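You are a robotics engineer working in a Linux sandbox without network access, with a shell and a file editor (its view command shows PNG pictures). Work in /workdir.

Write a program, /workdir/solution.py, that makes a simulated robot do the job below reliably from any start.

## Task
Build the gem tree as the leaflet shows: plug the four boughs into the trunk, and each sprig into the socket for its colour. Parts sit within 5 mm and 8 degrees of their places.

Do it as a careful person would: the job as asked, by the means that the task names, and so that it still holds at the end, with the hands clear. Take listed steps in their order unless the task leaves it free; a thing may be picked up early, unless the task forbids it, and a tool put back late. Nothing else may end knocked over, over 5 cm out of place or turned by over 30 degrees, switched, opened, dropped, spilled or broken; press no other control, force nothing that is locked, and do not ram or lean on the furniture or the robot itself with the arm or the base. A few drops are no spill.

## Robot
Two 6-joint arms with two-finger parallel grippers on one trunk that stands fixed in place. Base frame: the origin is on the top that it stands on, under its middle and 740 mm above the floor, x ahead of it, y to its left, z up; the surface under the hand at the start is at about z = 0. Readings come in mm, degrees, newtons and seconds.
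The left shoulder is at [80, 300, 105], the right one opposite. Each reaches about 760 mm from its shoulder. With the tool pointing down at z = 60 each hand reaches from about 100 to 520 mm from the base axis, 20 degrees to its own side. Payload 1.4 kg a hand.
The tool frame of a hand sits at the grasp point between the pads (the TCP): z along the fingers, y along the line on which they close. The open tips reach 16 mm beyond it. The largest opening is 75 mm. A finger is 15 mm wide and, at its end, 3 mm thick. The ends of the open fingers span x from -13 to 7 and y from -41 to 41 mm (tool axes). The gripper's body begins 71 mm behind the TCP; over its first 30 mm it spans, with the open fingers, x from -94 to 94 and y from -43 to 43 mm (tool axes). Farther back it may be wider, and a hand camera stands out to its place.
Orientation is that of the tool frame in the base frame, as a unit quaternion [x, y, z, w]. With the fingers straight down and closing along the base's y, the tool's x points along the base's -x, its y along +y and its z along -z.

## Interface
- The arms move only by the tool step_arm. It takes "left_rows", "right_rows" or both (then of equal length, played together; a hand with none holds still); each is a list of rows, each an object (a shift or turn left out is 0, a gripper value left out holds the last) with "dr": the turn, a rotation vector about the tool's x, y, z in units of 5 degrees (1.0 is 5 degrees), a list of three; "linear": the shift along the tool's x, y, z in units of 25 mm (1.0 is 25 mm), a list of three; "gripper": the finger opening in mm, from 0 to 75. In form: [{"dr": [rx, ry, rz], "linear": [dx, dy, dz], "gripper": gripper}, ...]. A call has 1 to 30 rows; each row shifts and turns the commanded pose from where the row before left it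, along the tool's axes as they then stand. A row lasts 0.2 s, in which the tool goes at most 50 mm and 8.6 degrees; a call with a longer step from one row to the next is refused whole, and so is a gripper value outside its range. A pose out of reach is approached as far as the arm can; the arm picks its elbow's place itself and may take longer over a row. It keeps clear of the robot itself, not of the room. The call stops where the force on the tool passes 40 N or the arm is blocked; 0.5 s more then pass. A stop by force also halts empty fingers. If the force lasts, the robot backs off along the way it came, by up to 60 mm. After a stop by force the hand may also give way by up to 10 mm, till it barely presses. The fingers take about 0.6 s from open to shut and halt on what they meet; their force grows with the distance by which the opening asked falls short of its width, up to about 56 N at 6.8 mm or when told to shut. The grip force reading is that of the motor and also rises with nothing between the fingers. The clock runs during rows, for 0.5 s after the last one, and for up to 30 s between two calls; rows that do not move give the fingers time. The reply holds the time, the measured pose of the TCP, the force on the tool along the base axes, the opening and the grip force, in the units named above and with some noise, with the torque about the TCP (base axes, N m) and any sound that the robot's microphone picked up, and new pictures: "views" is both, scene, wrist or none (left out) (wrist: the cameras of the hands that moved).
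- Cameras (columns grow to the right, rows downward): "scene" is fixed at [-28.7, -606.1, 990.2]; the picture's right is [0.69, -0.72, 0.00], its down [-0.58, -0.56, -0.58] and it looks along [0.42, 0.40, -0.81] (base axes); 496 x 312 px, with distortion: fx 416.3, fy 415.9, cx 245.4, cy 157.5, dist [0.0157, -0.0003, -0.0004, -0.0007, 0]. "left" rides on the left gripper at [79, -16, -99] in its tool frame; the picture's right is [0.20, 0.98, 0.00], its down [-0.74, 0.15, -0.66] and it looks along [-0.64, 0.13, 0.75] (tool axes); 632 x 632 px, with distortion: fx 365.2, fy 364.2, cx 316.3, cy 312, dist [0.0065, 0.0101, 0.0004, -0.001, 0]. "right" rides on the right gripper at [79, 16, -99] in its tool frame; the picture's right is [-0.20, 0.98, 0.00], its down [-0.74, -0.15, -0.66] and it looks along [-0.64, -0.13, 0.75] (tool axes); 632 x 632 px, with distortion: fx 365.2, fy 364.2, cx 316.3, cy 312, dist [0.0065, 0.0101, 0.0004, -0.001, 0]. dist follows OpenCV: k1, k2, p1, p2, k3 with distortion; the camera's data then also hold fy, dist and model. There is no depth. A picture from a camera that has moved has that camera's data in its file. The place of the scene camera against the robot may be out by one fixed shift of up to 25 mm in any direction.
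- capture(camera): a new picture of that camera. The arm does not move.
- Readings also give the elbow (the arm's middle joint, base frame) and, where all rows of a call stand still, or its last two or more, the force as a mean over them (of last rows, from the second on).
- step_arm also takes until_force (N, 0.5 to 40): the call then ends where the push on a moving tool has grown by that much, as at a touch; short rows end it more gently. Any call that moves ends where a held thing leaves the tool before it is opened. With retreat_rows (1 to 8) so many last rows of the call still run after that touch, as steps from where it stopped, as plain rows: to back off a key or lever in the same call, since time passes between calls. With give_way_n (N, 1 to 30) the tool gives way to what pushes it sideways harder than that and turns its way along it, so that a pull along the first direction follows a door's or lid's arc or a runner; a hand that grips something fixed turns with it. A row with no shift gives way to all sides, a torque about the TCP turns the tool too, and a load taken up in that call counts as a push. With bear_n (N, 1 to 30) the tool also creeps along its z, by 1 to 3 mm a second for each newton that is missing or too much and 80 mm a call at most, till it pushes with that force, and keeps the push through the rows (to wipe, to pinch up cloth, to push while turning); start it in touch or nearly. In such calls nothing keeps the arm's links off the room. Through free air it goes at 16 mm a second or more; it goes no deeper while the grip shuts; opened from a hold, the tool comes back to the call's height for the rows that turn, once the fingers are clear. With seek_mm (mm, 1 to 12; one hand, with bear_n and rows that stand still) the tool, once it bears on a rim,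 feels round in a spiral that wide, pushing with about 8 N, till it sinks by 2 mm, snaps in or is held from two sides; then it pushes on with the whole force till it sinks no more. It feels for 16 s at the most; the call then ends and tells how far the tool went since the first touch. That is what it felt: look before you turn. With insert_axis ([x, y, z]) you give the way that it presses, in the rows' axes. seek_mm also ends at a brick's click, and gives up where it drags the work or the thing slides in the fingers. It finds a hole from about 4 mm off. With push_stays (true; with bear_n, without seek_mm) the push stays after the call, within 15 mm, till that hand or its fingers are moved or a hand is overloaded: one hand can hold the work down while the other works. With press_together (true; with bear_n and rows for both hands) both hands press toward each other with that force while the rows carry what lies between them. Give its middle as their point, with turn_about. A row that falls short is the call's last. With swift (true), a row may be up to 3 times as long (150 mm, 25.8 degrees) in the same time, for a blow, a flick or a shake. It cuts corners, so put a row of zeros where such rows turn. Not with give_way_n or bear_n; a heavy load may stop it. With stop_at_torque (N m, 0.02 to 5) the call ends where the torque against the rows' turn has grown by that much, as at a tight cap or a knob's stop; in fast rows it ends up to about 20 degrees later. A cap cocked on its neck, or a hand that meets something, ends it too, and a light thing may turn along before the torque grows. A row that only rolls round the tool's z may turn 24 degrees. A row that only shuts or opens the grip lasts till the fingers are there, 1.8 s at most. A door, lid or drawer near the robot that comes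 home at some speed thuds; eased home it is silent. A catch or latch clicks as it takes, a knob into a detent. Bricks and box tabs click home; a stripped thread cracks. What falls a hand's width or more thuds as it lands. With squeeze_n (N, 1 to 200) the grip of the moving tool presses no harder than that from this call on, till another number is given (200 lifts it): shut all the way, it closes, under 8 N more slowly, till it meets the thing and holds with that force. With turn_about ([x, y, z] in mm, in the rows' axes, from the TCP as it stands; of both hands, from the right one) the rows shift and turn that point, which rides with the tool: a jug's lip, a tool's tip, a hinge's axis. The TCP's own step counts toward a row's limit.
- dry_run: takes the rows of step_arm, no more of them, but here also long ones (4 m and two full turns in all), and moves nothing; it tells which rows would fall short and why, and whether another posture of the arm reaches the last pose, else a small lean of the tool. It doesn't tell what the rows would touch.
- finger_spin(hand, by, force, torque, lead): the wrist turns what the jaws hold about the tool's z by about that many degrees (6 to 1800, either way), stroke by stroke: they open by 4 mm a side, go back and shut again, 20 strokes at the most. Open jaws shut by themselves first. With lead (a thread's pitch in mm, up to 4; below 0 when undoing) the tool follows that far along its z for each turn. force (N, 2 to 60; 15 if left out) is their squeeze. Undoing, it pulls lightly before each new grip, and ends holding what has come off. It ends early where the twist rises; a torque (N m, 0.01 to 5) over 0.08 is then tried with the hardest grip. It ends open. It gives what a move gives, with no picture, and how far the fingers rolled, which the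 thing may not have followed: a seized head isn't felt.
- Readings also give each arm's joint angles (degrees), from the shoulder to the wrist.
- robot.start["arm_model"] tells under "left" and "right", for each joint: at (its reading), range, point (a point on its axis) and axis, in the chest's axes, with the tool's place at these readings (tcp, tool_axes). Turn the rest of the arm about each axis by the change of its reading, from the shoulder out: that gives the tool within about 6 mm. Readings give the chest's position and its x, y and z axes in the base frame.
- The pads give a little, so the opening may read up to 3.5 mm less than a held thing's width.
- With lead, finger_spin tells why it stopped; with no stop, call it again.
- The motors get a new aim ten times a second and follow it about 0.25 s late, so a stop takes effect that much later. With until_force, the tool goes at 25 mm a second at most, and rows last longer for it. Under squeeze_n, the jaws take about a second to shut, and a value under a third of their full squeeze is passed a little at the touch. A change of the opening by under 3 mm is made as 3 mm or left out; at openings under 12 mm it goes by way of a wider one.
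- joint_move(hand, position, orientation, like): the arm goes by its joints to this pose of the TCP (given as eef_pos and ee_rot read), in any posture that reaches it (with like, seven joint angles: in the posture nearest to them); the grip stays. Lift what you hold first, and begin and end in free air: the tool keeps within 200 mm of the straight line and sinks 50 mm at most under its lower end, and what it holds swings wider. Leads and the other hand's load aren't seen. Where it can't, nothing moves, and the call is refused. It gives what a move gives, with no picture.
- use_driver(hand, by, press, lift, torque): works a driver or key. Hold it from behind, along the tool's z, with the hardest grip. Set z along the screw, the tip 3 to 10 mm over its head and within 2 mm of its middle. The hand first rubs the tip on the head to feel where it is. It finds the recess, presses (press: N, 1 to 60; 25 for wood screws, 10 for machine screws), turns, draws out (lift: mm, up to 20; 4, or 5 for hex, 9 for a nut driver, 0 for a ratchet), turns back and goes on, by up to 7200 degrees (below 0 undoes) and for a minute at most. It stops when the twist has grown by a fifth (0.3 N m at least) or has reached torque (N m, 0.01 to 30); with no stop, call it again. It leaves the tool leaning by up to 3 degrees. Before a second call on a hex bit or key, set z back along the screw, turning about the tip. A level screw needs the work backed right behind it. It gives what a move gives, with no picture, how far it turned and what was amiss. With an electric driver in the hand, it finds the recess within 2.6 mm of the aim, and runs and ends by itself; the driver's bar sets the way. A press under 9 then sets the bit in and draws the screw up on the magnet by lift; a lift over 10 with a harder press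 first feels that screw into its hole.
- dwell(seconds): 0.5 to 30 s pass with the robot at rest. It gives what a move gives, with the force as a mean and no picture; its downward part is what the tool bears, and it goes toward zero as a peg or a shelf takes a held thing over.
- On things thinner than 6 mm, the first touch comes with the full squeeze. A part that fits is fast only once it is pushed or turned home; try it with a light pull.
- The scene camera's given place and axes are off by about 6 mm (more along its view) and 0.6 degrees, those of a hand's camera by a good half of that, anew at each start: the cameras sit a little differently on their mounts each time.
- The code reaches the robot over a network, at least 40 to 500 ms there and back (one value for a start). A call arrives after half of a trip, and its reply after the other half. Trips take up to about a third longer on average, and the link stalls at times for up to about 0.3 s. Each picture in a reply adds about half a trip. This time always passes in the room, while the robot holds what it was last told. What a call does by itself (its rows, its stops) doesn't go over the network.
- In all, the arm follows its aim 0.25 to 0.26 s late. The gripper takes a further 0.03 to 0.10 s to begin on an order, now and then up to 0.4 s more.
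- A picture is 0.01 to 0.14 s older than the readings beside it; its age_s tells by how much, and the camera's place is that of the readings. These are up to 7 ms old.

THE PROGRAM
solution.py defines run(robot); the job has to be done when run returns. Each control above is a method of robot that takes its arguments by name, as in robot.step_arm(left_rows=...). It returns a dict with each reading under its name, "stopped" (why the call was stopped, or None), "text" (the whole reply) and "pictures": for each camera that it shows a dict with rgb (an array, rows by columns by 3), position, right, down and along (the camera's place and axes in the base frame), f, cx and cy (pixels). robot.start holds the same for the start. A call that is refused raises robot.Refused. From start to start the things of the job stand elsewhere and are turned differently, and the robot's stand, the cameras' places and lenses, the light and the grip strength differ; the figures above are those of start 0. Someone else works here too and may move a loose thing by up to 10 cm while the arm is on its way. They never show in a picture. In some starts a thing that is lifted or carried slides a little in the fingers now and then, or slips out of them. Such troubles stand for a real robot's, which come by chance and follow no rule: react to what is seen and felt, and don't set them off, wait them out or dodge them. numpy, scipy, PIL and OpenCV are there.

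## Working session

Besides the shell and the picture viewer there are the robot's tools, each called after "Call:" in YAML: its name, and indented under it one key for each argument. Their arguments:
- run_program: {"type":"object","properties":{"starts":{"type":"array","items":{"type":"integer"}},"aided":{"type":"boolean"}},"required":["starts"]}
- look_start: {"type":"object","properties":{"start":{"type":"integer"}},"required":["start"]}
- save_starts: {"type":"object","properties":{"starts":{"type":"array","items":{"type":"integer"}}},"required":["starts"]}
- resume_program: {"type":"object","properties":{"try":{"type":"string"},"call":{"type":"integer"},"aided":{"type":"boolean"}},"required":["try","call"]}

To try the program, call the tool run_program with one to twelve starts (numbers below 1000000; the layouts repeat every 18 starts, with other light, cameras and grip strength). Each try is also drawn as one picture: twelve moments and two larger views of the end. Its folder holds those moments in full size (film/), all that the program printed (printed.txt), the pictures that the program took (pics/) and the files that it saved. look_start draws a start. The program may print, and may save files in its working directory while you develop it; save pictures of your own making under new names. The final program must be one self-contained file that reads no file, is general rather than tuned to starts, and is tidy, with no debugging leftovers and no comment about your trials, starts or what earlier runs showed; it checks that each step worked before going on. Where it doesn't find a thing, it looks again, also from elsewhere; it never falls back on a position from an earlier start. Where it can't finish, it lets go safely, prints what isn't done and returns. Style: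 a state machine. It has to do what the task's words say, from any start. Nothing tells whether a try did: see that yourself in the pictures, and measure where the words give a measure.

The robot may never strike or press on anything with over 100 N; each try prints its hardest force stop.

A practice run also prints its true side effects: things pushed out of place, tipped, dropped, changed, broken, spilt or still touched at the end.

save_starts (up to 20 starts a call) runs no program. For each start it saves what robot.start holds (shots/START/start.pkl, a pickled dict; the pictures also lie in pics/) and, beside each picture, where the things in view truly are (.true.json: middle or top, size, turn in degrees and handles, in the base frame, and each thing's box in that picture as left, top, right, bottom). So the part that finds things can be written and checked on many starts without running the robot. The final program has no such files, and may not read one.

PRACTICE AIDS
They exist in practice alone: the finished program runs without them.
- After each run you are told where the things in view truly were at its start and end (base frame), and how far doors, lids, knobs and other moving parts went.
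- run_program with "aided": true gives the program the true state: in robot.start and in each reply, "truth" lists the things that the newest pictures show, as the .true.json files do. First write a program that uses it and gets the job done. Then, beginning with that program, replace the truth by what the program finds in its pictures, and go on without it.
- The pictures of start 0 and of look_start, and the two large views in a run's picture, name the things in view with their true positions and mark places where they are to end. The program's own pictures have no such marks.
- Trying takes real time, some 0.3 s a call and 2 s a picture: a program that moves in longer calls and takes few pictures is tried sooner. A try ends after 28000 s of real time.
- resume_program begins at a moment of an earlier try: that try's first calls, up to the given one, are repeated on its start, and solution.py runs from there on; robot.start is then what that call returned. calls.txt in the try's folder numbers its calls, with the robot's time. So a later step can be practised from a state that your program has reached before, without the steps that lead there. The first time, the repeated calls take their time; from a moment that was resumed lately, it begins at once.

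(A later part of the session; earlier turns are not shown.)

View /workdir/v/a.png

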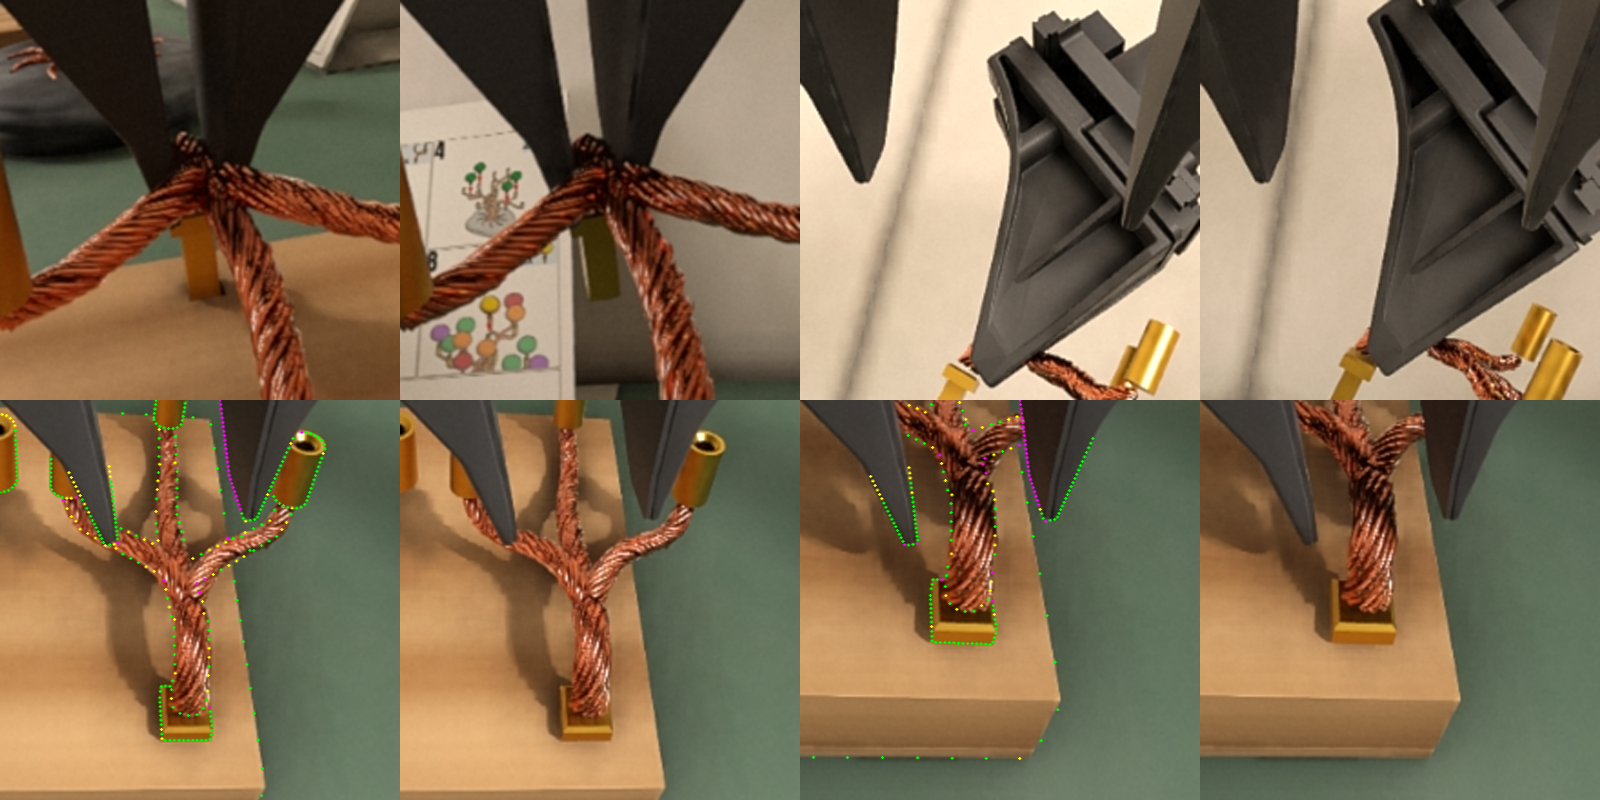

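```bash
cd /workdir; wc -l src/*.py dev/*.py; cat build.sh; cat src/a_base.py src/b_parts.py
```

```text
   139 src/a_base.py
   143 src/b_parts.py
   161 src/c_see.py
   439 src/d_world.py
   295 src/e_plan.py
   120 src/f_arm.py
   318 src/g_job.py
    29 dev/armfit.py
    38 dev/ba.py
    53 dev/ba2.py
    31 dev/carve.py
    33 dev/col.py
    12 dev/colplot.py
    26 dev/diag.py
    20 dev/e1.py
    17 dev/e2.py
     9 dev/e3.py
    41 dev/e4.py
    17 dev/e5.py
    28 dev/e7.py
    57 dev/fit.py
    30 dev/fit2.py
    24 dev/gen3.py
   132 dev/kin.py
    12 dev/layouts.py
    44 dev/lib.py
    50 dev/log.py
     8 dev/mv.py
     3 dev/only4.py
    44 dev/sfm.py
     9 dev/sheet.py
    12 dev/show.py
    50 dev/simplan.py
    10 dev/t.py
    40 dev/vw.py
  2494 total
#!/bin/sh
# build.sh [dev files...]
cd /workdir; cat src/[a-z]_*.py "$@" > solution.py; python3 -m py_compile solution.py && wc -l solution.py
"""Builds the gem tree: four boughs into the trunk, then each sprig into the cup for its colour.

The hand cameras match solid models of the parts to their pictures.  One Kalman filter holds
the places of all things together with the errors of the arms and of the camera mounts.
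A planner picks arm, grip and path for each part, and a state machine does and checks each step.
Units are mm, degrees and newtons; poses are 4 x 4 matrices in the base frame.
"""
import itertools
from types import SimpleNamespace

import cv2
import numpy as np
from numpy.linalg import inv, norm
from scipy import ndimage
from scipy.optimize import linear_sum_assignment
from scipy.sparse.csgraph import dijkstra
from scipy.spatial import ConvexHull
from scipy.spatial.distance import cdist
from scipy.spatial.transform import Rotation

RNG = np.random.default_rng(0)
X, Y, Z = 0, 1, 2


# ---------------------------------------------------------------- poses

def shift(x=0.0, y=0.0, z=0.0):
    x, y, z = np.broadcast_arrays(x, y, z)
    pose = np.tile(np.eye(4), x.shape + (1, 1))
    pose[..., X, 3], pose[..., Y, 3], pose[..., Z, 3] = x, y, z
    return pose


def turn(axis, degrees):
    angle = np.radians(degrees)
    pose = np.tile(np.eye(4), angle.shape + (1, 1))
    i, j = (axis + 1) % 3, (axis + 2) % 3
    pose[..., i, i] = pose[..., j, j] = np.cos(angle)
    pose[..., j, i], pose[..., i, j] = np.sin(angle), -np.sin(angle)
    return pose


def to_pose(vector):
    """The pose of a shift and a rotation vector."""
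    vector = np.asarray(vector, float)
    pose = np.tile(np.eye(4), vector.shape[:-1] + (1, 1))
    pose[..., :3, :3] = Rotation.from_rotvec(np.radians(vector[..., 3:])).as_matrix()
    pose[..., :3, 3] = vector[..., :3]
    return pose


def to_vector(pose):
    rotation = np.degrees(Rotation.from_matrix(pose[..., :3, :3]).as_rotvec())
    return np.concatenate([pose[..., :3, 3], rotation], -1)


def carry(pose, points):
    return np.asarray(points, float) @ pose[..., :3, :3].swapaxes(-1, -2) + pose[..., None, :3, 3]


def twists(axes, origin):
    """Columns: how the world moves for a shift along, and a turn about, each of these axes."""
    x, y, z = np.radians(origin)
    out = np.zeros((6, 6))
    out[:3, :3] = out[3:, 3:] = axes
    out[:3, 3:] = np.array([[0, -z, y], [z, 0, -x], [-y, x, 0]]) @ axes
    return out


def angle_between(a, b):
    return np.degrees(np.arccos(np.clip(np.sum(a * b, -1) / (norm(a, axis=-1) * norm(b, axis=-1)), -1, 1)))


def grid(*ranges):
    return np.array(list(itertools.product(*ranges)), float)


# ---------------------------------------------------------------- the arms' kinematics

SIDE = {"right": 1, "left": -1}
JOINT_AXES = (Z, Y, Y, Y, X, Z)
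JOINT_LOW = np.array([-147.0, -87, 3, -87, 3, -117])
JOINT_HIGH = np.array([172.0, 117, 174, 87, 177, 117])
LINKS = shift([60, 20, 0, -60, 0, 0, 44], 0, [105, 0, 264, 245, 74, 0, 166.3])
CAMERA = {"right": to_pose([79, 16, -100, -29.5, -36.27, 96.8]),
          "left": to_pose([79, -16, -100, -34.3, -27.96, 74.7])}


def joint_signs(hand):
    side = SIDE[hand]
    return np.array([side, 1, 1, 1, side, side])


def joint_frames(hand, joints):
    """The frames of the six joints and of the tool."""
    angles = (np.asarray(joints, float) - [0, 0, 0, 0, 90, 0]) * joint_signs(hand)
    frames = [shift(y=-300 * SIDE[hand])]
    for k, axis in enumerate(JOINT_AXES):
        frames.append(frames[-1] @ LINKS[k] @ turn(axis, angles[..., k]))
    return frames[1:] + [frames[-1] @ LINKS[6]]


def tool_pose(hand, joints):
    return joint_frames(hand, joints)[-1]


def joint_twists(hand, frames):
    columns = [twists(f[:3, :3], f[:3, 3])[:, 3 + axis] for f, axis in zip(frames, JOINT_AXES)]
    return np.array(columns).T * joint_signs(hand)


def solve_joints(hand, pose):
    """The joint angles for a tool pose, NaN where the arm is too short."""
    mirror = np.diag([1.0, SIDE[hand], 1, 1])
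    wrist = inv(LINKS[0]) @ shift(y=300) @ mirror @ pose @ mirror @ inv(LINKS[6])
    swing = np.degrees(np.arctan2(wrist[..., Y, 3], wrist[..., X, 3]))
    wrist = turn(Z, -swing) @ wrist
    pitch = np.arctan2(wrist[..., X, Z], wrist[..., Z, Z]) % (2 * np.pi)
    out = wrist[..., X, 3] - LINKS[1, X, 3] - LINKS[4, Z, 3] * np.sin(pitch)
    up = wrist[..., Z, 3] - LINKS[4, Z, 3] * np.cos(pitch)
    upper, fore = LINKS[2, Z, 3], norm(LINKS[3, :3, 3])
    cosine = (out ** 2 + up ** 2 - upper ** 2 - fore ** 2) / (2 * upper * fore)
    bend = np.arccos(np.where(abs(cosine) < 1, cosine, np.nan))
    shoulder = np.arctan2(out, up) - np.arctan2(fore * np.sin(bend), upper + fore * np.cos(bend))
    elbow = bend - np.arctan2(LINKS[3, X, 3], LINKS[3, Z, 3])
    yaw = np.arccos(np.clip(wrist[..., Y, Z], -1, 1))
    roll = np.arctan2(wrist[..., Y, X], wrist[..., Y, Y])
    return np.stack([swing, *np.degrees([shoulder, elbow, pitch - shoulder - elbow, yaw, roll])], -1)


def gravity_torques(hand, frames):
    """N m on each joint from the weight of the links beyond it."""
    masses = [(1, 1.2, (0, 0, 132)), (2, 1.0, (-30, 0, 122)), (3, 0.46, (-40, 0, 74)),
              (4, 0.35, (0, 0, 15)), (4, 0.6, (0, 0, 70))]
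    moves, torques = joint_twists(hand, frames), np.zeros(6)
    for link, mass, centre in masses:
        rise = moves[Z] + np.cross(np.radians(moves[3:].T), carry(frames[link], [centre])[0])[:, Z]
        torques[:link + 1] -= np.degrees(mass * 9.81e-3 * rise[:link + 1])
    return torques


# ---------------------------------------------------------------- solid models of the parts and the hand

BRASS, COPPER, WOOD, DARK, TABLE, GREEN, PURPLE, ORANGE, RED, YELLOW, ANY_GEM, OTHER = range(12)
GEMS = {GREEN: "green", PURPLE: "purple", ORANGE: "orange", RED: "red", YELLOW: "yellow"}

CUP = np.array([5.0, 20.0])                       # radius, height
SOCKET = np.array([5.95, 24.0])                   # half width, height
SQUARE_PEG = np.array([3.3, 19.5])                # half width, length
SQUARE_COLLAR = np.array([5.8, 4.2])
ROUND_PEG = np.array([2.33, 15.2])
ROUND_COLLAR = np.array([4.75, 2.7, 2.5, 5.1])    # radius and height of its rim, then of its cone
BALL = np.array([19.5, 13.0, 32.0])               # radius, half height, height of its middle over the collar

# A bough's frame lies under its collar, x toward its tip.  Limbs are rows of x, y, z and radius.
BOUGH_CUPS = {"long": np.array([[53.6, 32, 46.1], [99.6, 0, 36.6]]),
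              "short": np.array([[38.0, 31, 47.5], [82.9, 0, 37.4]])}
MAIN_LIMB = {"long": np.array([[0.5, 0, 8.4, 4.5], [3.5, 0, 15.7, 4.3], [12.2, 0, 20.2, 4.5], [32.6, 2.4, 19.3, 4],
                               [53, 3.3, 15.9, 3.4], [83.2, 0, 8.2, 3.3], [99.4, 0, 13.4, 2.9]]),
             "short": np.array([[0.0, 0, 8.6, 3.9], [0.8, 0, 12.8, 3.8], [10.2, 0, 19.7, 4.3], [24, 1.3, 20.7, 3.5],
                                [45.4, 2.6, 15.8, 3.5], [64.5, 0.3, 10.2, 3.3], [81.4, 0, 13.6, 2.6]])}
SIDE_LIMB = {"long": np.array([[27, 0.6, 21.8, 3.3], [38.1, 15.8, 20.6, 3], [46.7, 27.2, 19.4, 2.5], [53.4, 32, 23.5, 2.3]]),
             "short": np.array([[21, 0, 20.3, 3.2], [28, 11.3, 22.4, 2.8], [33, 24.8, 20.3, 2.5], [37.7, 31.3, 24.7, 2.3]])}
BOUGH_SAG = {"long": 3.6, "short": 3.0}

TRUNK_SOCKETS = np.array([[23.0, 0, 98], [0, 23, 140]])
TRUNK_TOP = np.array([0.0, 0, 200])
TRUNK_STEM = np.array([[0.0, 0, 36, 8], [0, 0, 68, 9], [0, 0, 108, 7], [0, 0, 148, 4.5], [0, 0, 176, 3]])
TRUNK_ARMS = np.array([[[4.0, 0, 48, 4.2], [15.4, 0, 57.5, 4.7], [21, 0, 66, 3.7]],
                       [[0.0, 5, 91, 4], [0, 16, 100, 4.2], [0, 22, 109, 2.9]]])
STONE = np.array([90.0, 72.0, 33.0])

BOARD_TOP = np.array([24.3, 21.8])                # the boughs' board, the sprigs' board
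BOARD_HALF = np.array([[140.6, 65.8], [137.8, 74.7]])
BOUGH_HOLES = np.array([[-122.7, 49.1], [-40.9, -44.6], [40.9, 49.1], [122.7, -44.6]])
SPRIG_PITCH = np.array([61.0, 60.0])
SPRIG_HOLES = [(i, j) for i in range(-2, 3) for j in range(-1, 2) if i * j != -2]

# Sections of a finger in tool axes: z, then x and thickness of its front edge, then those of its back edge.
FINGER = np.array([[14.2, 6.05, 2.5, -5.65, 0.2], [-11, 6.4, 6.7, -26.8, 8.3], [-35, 6.25, 16.3, -43, 19],
                   [-51, 5.9, 23.5, -77, 21.6], [-68, -0.8, 29.4, -96, 18]])


def piece(points, material, sigma, ground=False):
    """A convex piece of a thing; sigma tells how true its outline is (mm), None if it is not to be matched."""
    return SimpleNamespace(points=np.asarray(points, float), material=material, sigma=sigma, ground=ground)


def lathe(profile, at=(0, 0, 0), sides=20):
    """Points of a solid whose profile is a list of radius and height."""
    angles = (np.arange(sides) + 0.5) * 2 * np.pi / sides
    grow = np.sqrt(2) if sides == 4 else 1
    return np.array([[r * grow * np.cos(a), r * grow * np.sin(a), z] for r, z in profile for a in angles]) + at


def tube(size, top, sides=20):
    return lathe([(size[0], 0), (size[0], -size[1])], top, sides)


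def peg(size, sides=20):
    return lathe([(size[0], 0), (size[0], 0.8 - size[1]), (size[0] - 0.7, -size[1])], sides=sides)


def oval(radius, height):
    return [(radius * np.cos(a), height * np.sin(a)) for a in np.radians([-72, -45, -15, 15, 45, 72])]


def limb(rows, sigma):
    sphere = lathe(oval(1, 1), sides=8)
    return [piece(np.vstack([a[:3] + a[3] * sphere, b[:3] + b[3] * sphere]), COPPER, sigma)
            for a, b in zip(rows, rows[1:])]


def box(low, high):
    return grid(*zip(low, high))


def beads(shape):
    """Spheres, as rows of x, y, z and radius, that fill a shape but for its ground piece."""
    rows = []
    for part in shape:
        middle = part.points.mean(0)
        if part.material >= GREEN:
            rows += [[*centre, BALL[1] + 0.5] for centre in lathe([(BALL[0] - BALL[1] + 1, 0)], middle, 7)]
        elif not part.ground:
            offsets = part.points - middle
            axis = np.linalg.svd(offsets, full_matrices=False)[2][0]
            radius = norm(np.cross(offsets, axis), axis=1).max()
            half = max(np.ptp(offsets @ axis) / 2 - 0.7 * radius, 0)
            rows += [[*(middle + t * axis), radius] for t in np.linspace(-half, half, int(1.8 + half / 3.5))]
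    return np.reshape(rows, (-1, 4))


def carry_beads(pose, rows):
    centres = carry(pose, rows[:, :3])
    return np.concatenate([centres, np.broadcast_to(rows[:, 3:], centres.shape[:-1] + (1,))], -1)


def bough_cups(kind):
    side, tip = BOUGH_CUPS[kind]
    return np.array([side, side * [1, -1, 1], tip])


def bough_shape(kind):
    """The pieces of a bough; as in a sprig, the peg comes first."""
    return ([piece(peg(SQUARE_PEG, 4), BRASS, 0.1), piece(tube(SQUARE_COLLAR, (0, 0, SQUARE_COLLAR[1]), 4), BRASS, 0.15)]
            + [piece(tube(CUP, top), BRASS, 0.1) for top in bough_cups(kind)]
            + limb(MAIN_LIMB[kind], 0.7) + limb(SIDE_LIMB[kind], 0.7) + limb(SIDE_LIMB[kind] * [1, -1, 1, 1], 0.7))


def sprig_shape(colour):
    rim, rim_top, cone, cone_top = ROUND_COLLAR
    return [piece(peg(ROUND_PEG), BRASS, 0.1), piece(lathe([(rim, 0), (rim, rim_top), (cone, cone_top)]), BRASS, 0.12),
            piece(lathe([(2.3, cone_top), (2.3, BALL[2] - BALL[1] + 2)], sides=10), COPPER, 1.0),
            piece(lathe(oval(*BALL[:2]), (0, 0, BALL[2]), 14), colour, 3.0)]


def trunk_shape():
    stone = lathe([(0.9, 0), (1, 0.3), (0.9, 0.75), (0.55, 1)]) * STONE
    pieces = [piece(stone, DARK, 8.0, ground=True), piece(tube(CUP, TRUNK_TOP), BRASS, 0.1)] + limb(TRUNK_STEM, 2.5)
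    for side in (1, -1):
        pieces += [piece(tube(SOCKET, top * [side, side, 1], 4), BRASS, 0.1) for top in TRUNK_SOCKETS]
        for arm in TRUNK_ARMS:
            pieces += limb(arm * [side, side, 1, 1], 1.5)
    return pieces


def board_shape(index):
    rim = [corner for side in (1, -1) for t in np.linspace(-1, 1, 17) for corner in ((t, side), (side, t))]
    points = [[*(BOARD_HALF[index] * xy), z] for xy in rim for z in (0, BOARD_TOP[index])]
    return [piece(points, WOOD, 0.5, ground=True)]


def hand_shape(opening):
    """The fingers, the blades first, and the gripper's body, in tool axes."""
    sections = np.array([[(front, 0, z), (front, wide, z), (back, 0, z), (back, thin, z)]
                         for z, front, wide, back, thin in FINGER]) + [0, opening / 2, 0]
    fingers = [piece(np.vstack(sections[k:k + 2]) * [1, side, 1], DARK, 0.25 if k == 0 else None)
               for k in range(len(sections) - 1) for side in (1, -1)]
    half = max(opening / 2 + 26, 43)
    return fingers + [piece(box((-88, -half, -82), (3, half, -67)), DARK, None),
                      piece(box((-88, -43, -110), (3, 43, -82)), DARK, None)]
```

```bash
cd /workdir; cat src/c_see.py
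```

```text
# ---------------------------------------------------------------- pictures

class Eye:
    """Tells materials by their tints: log red over green, log green over blue and log brightness.
    The camera's colour cast is read from the table, which in turn is known by the gripper's grey."""

    TABLE_TINT = np.array([-0.22, 0.10])
    COLOURS = [(BRASS, (58, 98), (0.74, 9)), (BRASS, (68, 98), (0.36, 9)), (COPPER, (10, 45), (0.34, 9)),
               (WOOD, (46, 66), (0.22, 0.68)), (GREEN, (120, 162), (0.45, 9)), (PURPLE, (-85, -35), (0.38, 9)),
               (ORANGE, (20, 60), (0.72, 9)), (RED, (-20, 13), (0.5, 9)), (YELLOW, (70, 95), (0.6, 9))]

    def __init__(self):
        self.casts = []

    def tints(self, rgb):
        red, green, blue = cv2.split(np.log(cv2.GaussianBlur(rgb.astype(np.float32), (0, 0), 0.7) + 4))
        tints = np.dstack([red - green, green - blue, np.maximum(red, green) - np.float32(np.log(100))])
        cast = np.median(self.casts, 0) if self.casts else np.median(tints[540:620, 220:420, :2], (0, 1))
        spots = cv2.blur(tints[:460], (5, 5))[::4, ::4, :2].reshape(-1, 2) - self.TABLE_TINT
        table = spots[norm(spots - cast, axis=1) < 0.12]
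        if len(table) > 1000:
            self.casts.append(np.median(table, 0))
            cast = np.median(self.casts, 0)
        return tints - np.append(cast, 0).astype(np.float32)

    def material_maps(self, rgb):
        """For each material, how well each pixel suits it, from 0 to 1."""
        u, v, light = cv2.split(self.tints(rgb))
        hue, depth = np.degrees(np.arctan2(v, u)), np.hypot(u, v)

        def within(values, low, high, edge):
            return np.clip(np.minimum(values - low, high - values) / edge + 0.5, 0, 1)

        maps = np.zeros((OTHER,) + u.shape, np.float32)
        for material, hues, depths in self.COLOURS:
            maps[material] = np.maximum(maps[material], within(hue, *hues, 7) * within(depth, *depths, 0.13))
        maps[DARK] = within(depth, -1, 0.15, 0.08) * within(light, -9, 0.25, 0.4)
        maps[TABLE] = within(np.hypot(u - self.TABLE_TINT[0], v - self.TABLE_TINT[1]), -1, 0.11, 0.08)
        for gem in GEMS:
            maps[gem] = np.minimum(cv2.GaussianBlur(maps[gem], (0, 0), 3) * 3, 1)
        maps[ANY_GEM] = maps[list(GEMS)].max(0)
        return maps


class View:
    """A hand camera's picture without distortion, with a map of each material's likelihood."""

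    def __init__(self, picture, eye):
        self.focal = np.array([picture["f"], picture["fy"]])
        self.centre = np.array([picture["cx"], picture["cy"]])
        lens = np.array([[self.focal[0], 0, self.centre[0]], [0, self.focal[1], self.centre[1]], [0, 0, 1]])
        self.size = np.array(picture["rgb"].shape[1::-1])
        warp = cv2.initUndistortRectifyMap(lens, np.array(picture["dist"], float), None, lens, tuple(self.size), cv2.CV_32FC1)
        self.rgb = cv2.remap(np.ascontiguousarray(picture["rgb"], np.uint8), *warp, cv2.INTER_CUBIC,
                             borderMode=cv2.BORDER_REPLICATE)
        self.maps = eye.material_maps(self.rgb)
        self.blurred = {0: self.maps}

    def project(self, points):
        """Pixels of points given in the camera's axes."""
        return points[..., :2] / np.maximum(points[..., 2:], 1) * self.focal + self.centre

    def inside(self, pixels, margin=0):
        return ((pixels >= margin) & (pixels <= self.size - 1 - margin)).all(-1)

    def at(self, image, pixels):
        cells = np.clip(np.rint(pixels), 0, self.size - 1).astype(int)
        return image[cells[..., 1], cells[..., 0]]

    def material(self, materials, pixels, blur=0):
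        """How likely the materials are at the pixels, which are a table of places."""
        if blur not in self.blurred:
            self.blurred[blur] = np.array([np.minimum(1.5 * cv2.GaussianBlur(m, (0, 0), blur), 1) for m in self.maps])
        pixels = np.clip(pixels, 0, self.size - 1).astype(np.float32)
        rows = pixels[..., 1] + (materials * self.size[1]).astype(np.float32)
        return cv2.remap(self.blurred[blur].reshape(-1, self.size[0]), pixels[..., 0], rows, cv2.INTER_LINEAR)


class Sketch:
    """Things drawn as a camera should see them, and points along their visible outlines."""

    def __init__(self, view, camera, things):
        self.view = view
        self.ids = np.zeros(view.size[::-1], np.uint16)
        drawn, to_camera = [], inv(camera)
        for index, (pose, shape) in enumerate(things):
            pose = to_camera @ pose
            for number, part in shape:
                points = carry(pose, part.points)
                near = np.flatnonzero(points[:, Z] > 12)
                pixels = view.project(points[near]).astype(np.float32)
                if len(near) < 4 or (pixels.max(0) < 0).any() or (pixels.min(0) > view.size).any():
                    continue
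                hull = cv2.convexHull(pixels, returnPoints=False)[:, 0]
                depth = norm(points.mean(0)) + 2000 * part.ground
                drawn.append((depth, index, number, part, points[near[hull]], pixels[hull]))
        drawn.sort(key=lambda item: -item[0])
        for k, item in enumerate(drawn):
            cv2.fillConvexPoly(self.ids, np.rint(item[-1] * 8).astype(np.int32), k + 1, shift=3)
        self.owners = np.array([-1] + [item[1] for item in drawn])
        self.numbers = np.array([-1] + [item[2] for item in drawn])
        self.materials = np.array([OTHER] + [item[3].material for item in drawn])
        self.grounds = np.array([False] + [item[3].ground for item in drawn])
        self.sigmas = np.array([0] + [item[3].sigma or 0 for item in drawn])
        self.trace([item[4:] for item in drawn])

    def trace(self, outlines):
        """Sets points along the outlines and keeps those that lie against another material."""
        view = self.view
        ids = np.repeat(np.arange(len(outlines)) + 1, [len(item[0]) for item in outlines])
        points, pixels = (np.concatenate(column) for column in zip(*outlines))
        following = np.where(np.roll(ids, -1) == ids, np.arange(len(ids)) + 1, np.searchsorted(ids, ids))
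        sides = pixels[following] - pixels
        lengths = norm(sides, axis=1) + 1e-6
        spacing = np.maximum(np.bincount(ids, lengths) / 150, np.where(self.sigmas > 0.3, 5, 2.5))
        counts = lengths / spacing[ids] * (self.sigmas[ids] > 0)
        ends = np.cumsum(counts)
        marks = np.arange(0.5, ends[-1])
        side = np.searchsorted(ends, marks)
        share = 1 - (ends[side] - marks) / counts[side]
        places = points[side] + share[:, None] * (points[following[side]] - points[side])
        spots, own = view.project(places), ids[side]
        normals = sides[side, ::-1] * [1, -1] / lengths[side, None]
        inner, outer = view.at(self.ids, spots - 1.5 * normals), view.at(self.ids, spots + 2.5 * normals)
        keep = view.inside(spots, 5) & (inner == own) & (outer < own) & (self.materials[outer] != self.materials[own])
        self.piece, self.points, self.pixels, self.normals = own[keep], places[keep], spots[keep], normals[keep]
        self.material, self.owner = self.materials[self.piece], self.owners[self.piece]
        self.scale = view.focal[0] / self.points[:, Z]
        self.weights = np.interp(self.sigmas[self.piece], [0.5, 0.7, 1.5], [1, 0.5, 0]) * np.minimum(self.scale / 1.2, 1) ** 2

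    def find_edges(self, reach):
        """For each outline point, how far out the picture's edge lies (px) and whether there is one."""
        if not len(self.pixels):
            return np.zeros(0), np.zeros(0, bool)
        view = self.view
        steps = np.arange(-reach - 3, reach + 4)
        lines = (self.pixels[:, None] + steps[:, None] * self.normals[:, None]).astype(np.float32)
        likely = view.material(self.material[:, None], lines)
        band = (likely[:, :-2] + likely[:, 1:-1] + likely[:, 2:]) / 3
        drop = band[:, :-4] - band[:, 4:]
        colours = cv2.remap(view.rgb, lines[..., 0], lines[..., 1], cv2.INTER_LINEAR).astype(np.float32)
        slope = norm(colours[:, 4:-2] - colours[:, 2:-4], axis=2)
        rough = (self.material == COPPER) | (self.material >= GREEN)
        slope = np.where(rough[:, None], np.maximum(drop, 0), slope) + 1e-6
        merit = np.maximum(drop, 0) * np.sqrt(slope) * np.exp(-0.5 * (steps[3:-3] / reach) ** 2)
        rows, best = np.arange(len(merit)), merit.argmax(1)
        found = (drop[rows, best] > 0.3) & (best > 0) & (best < 2 * reach)
        window = np.clip(best[:, None] + np.arange(-2, 3), 0, 2 * reach)
        weights = np.take_along_axis(slope, window, 1)
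        weights = np.maximum(weights - 0.4 * weights.max(1, keepdims=True), 0)
        return (weights * window).sum(1) / weights.sum(1) - reach, found

    def pixel_moves(self, camera):
        """How each outline point moves in the picture for a twist of its thing against the camera."""
        rays = np.zeros((len(self.points), 2, 3))
        rays[:, 0, 0] = rays[:, 1, 1] = 1
        rays[:, :, 2] = -self.points[:, :2] / self.points[:, 2:]
        along = self.scale[:, None, None] * rays @ camera[:3, :3].T
        return np.concatenate([along, np.radians(np.cross(carry(camera, self.points)[:, None], along))], 2)
```

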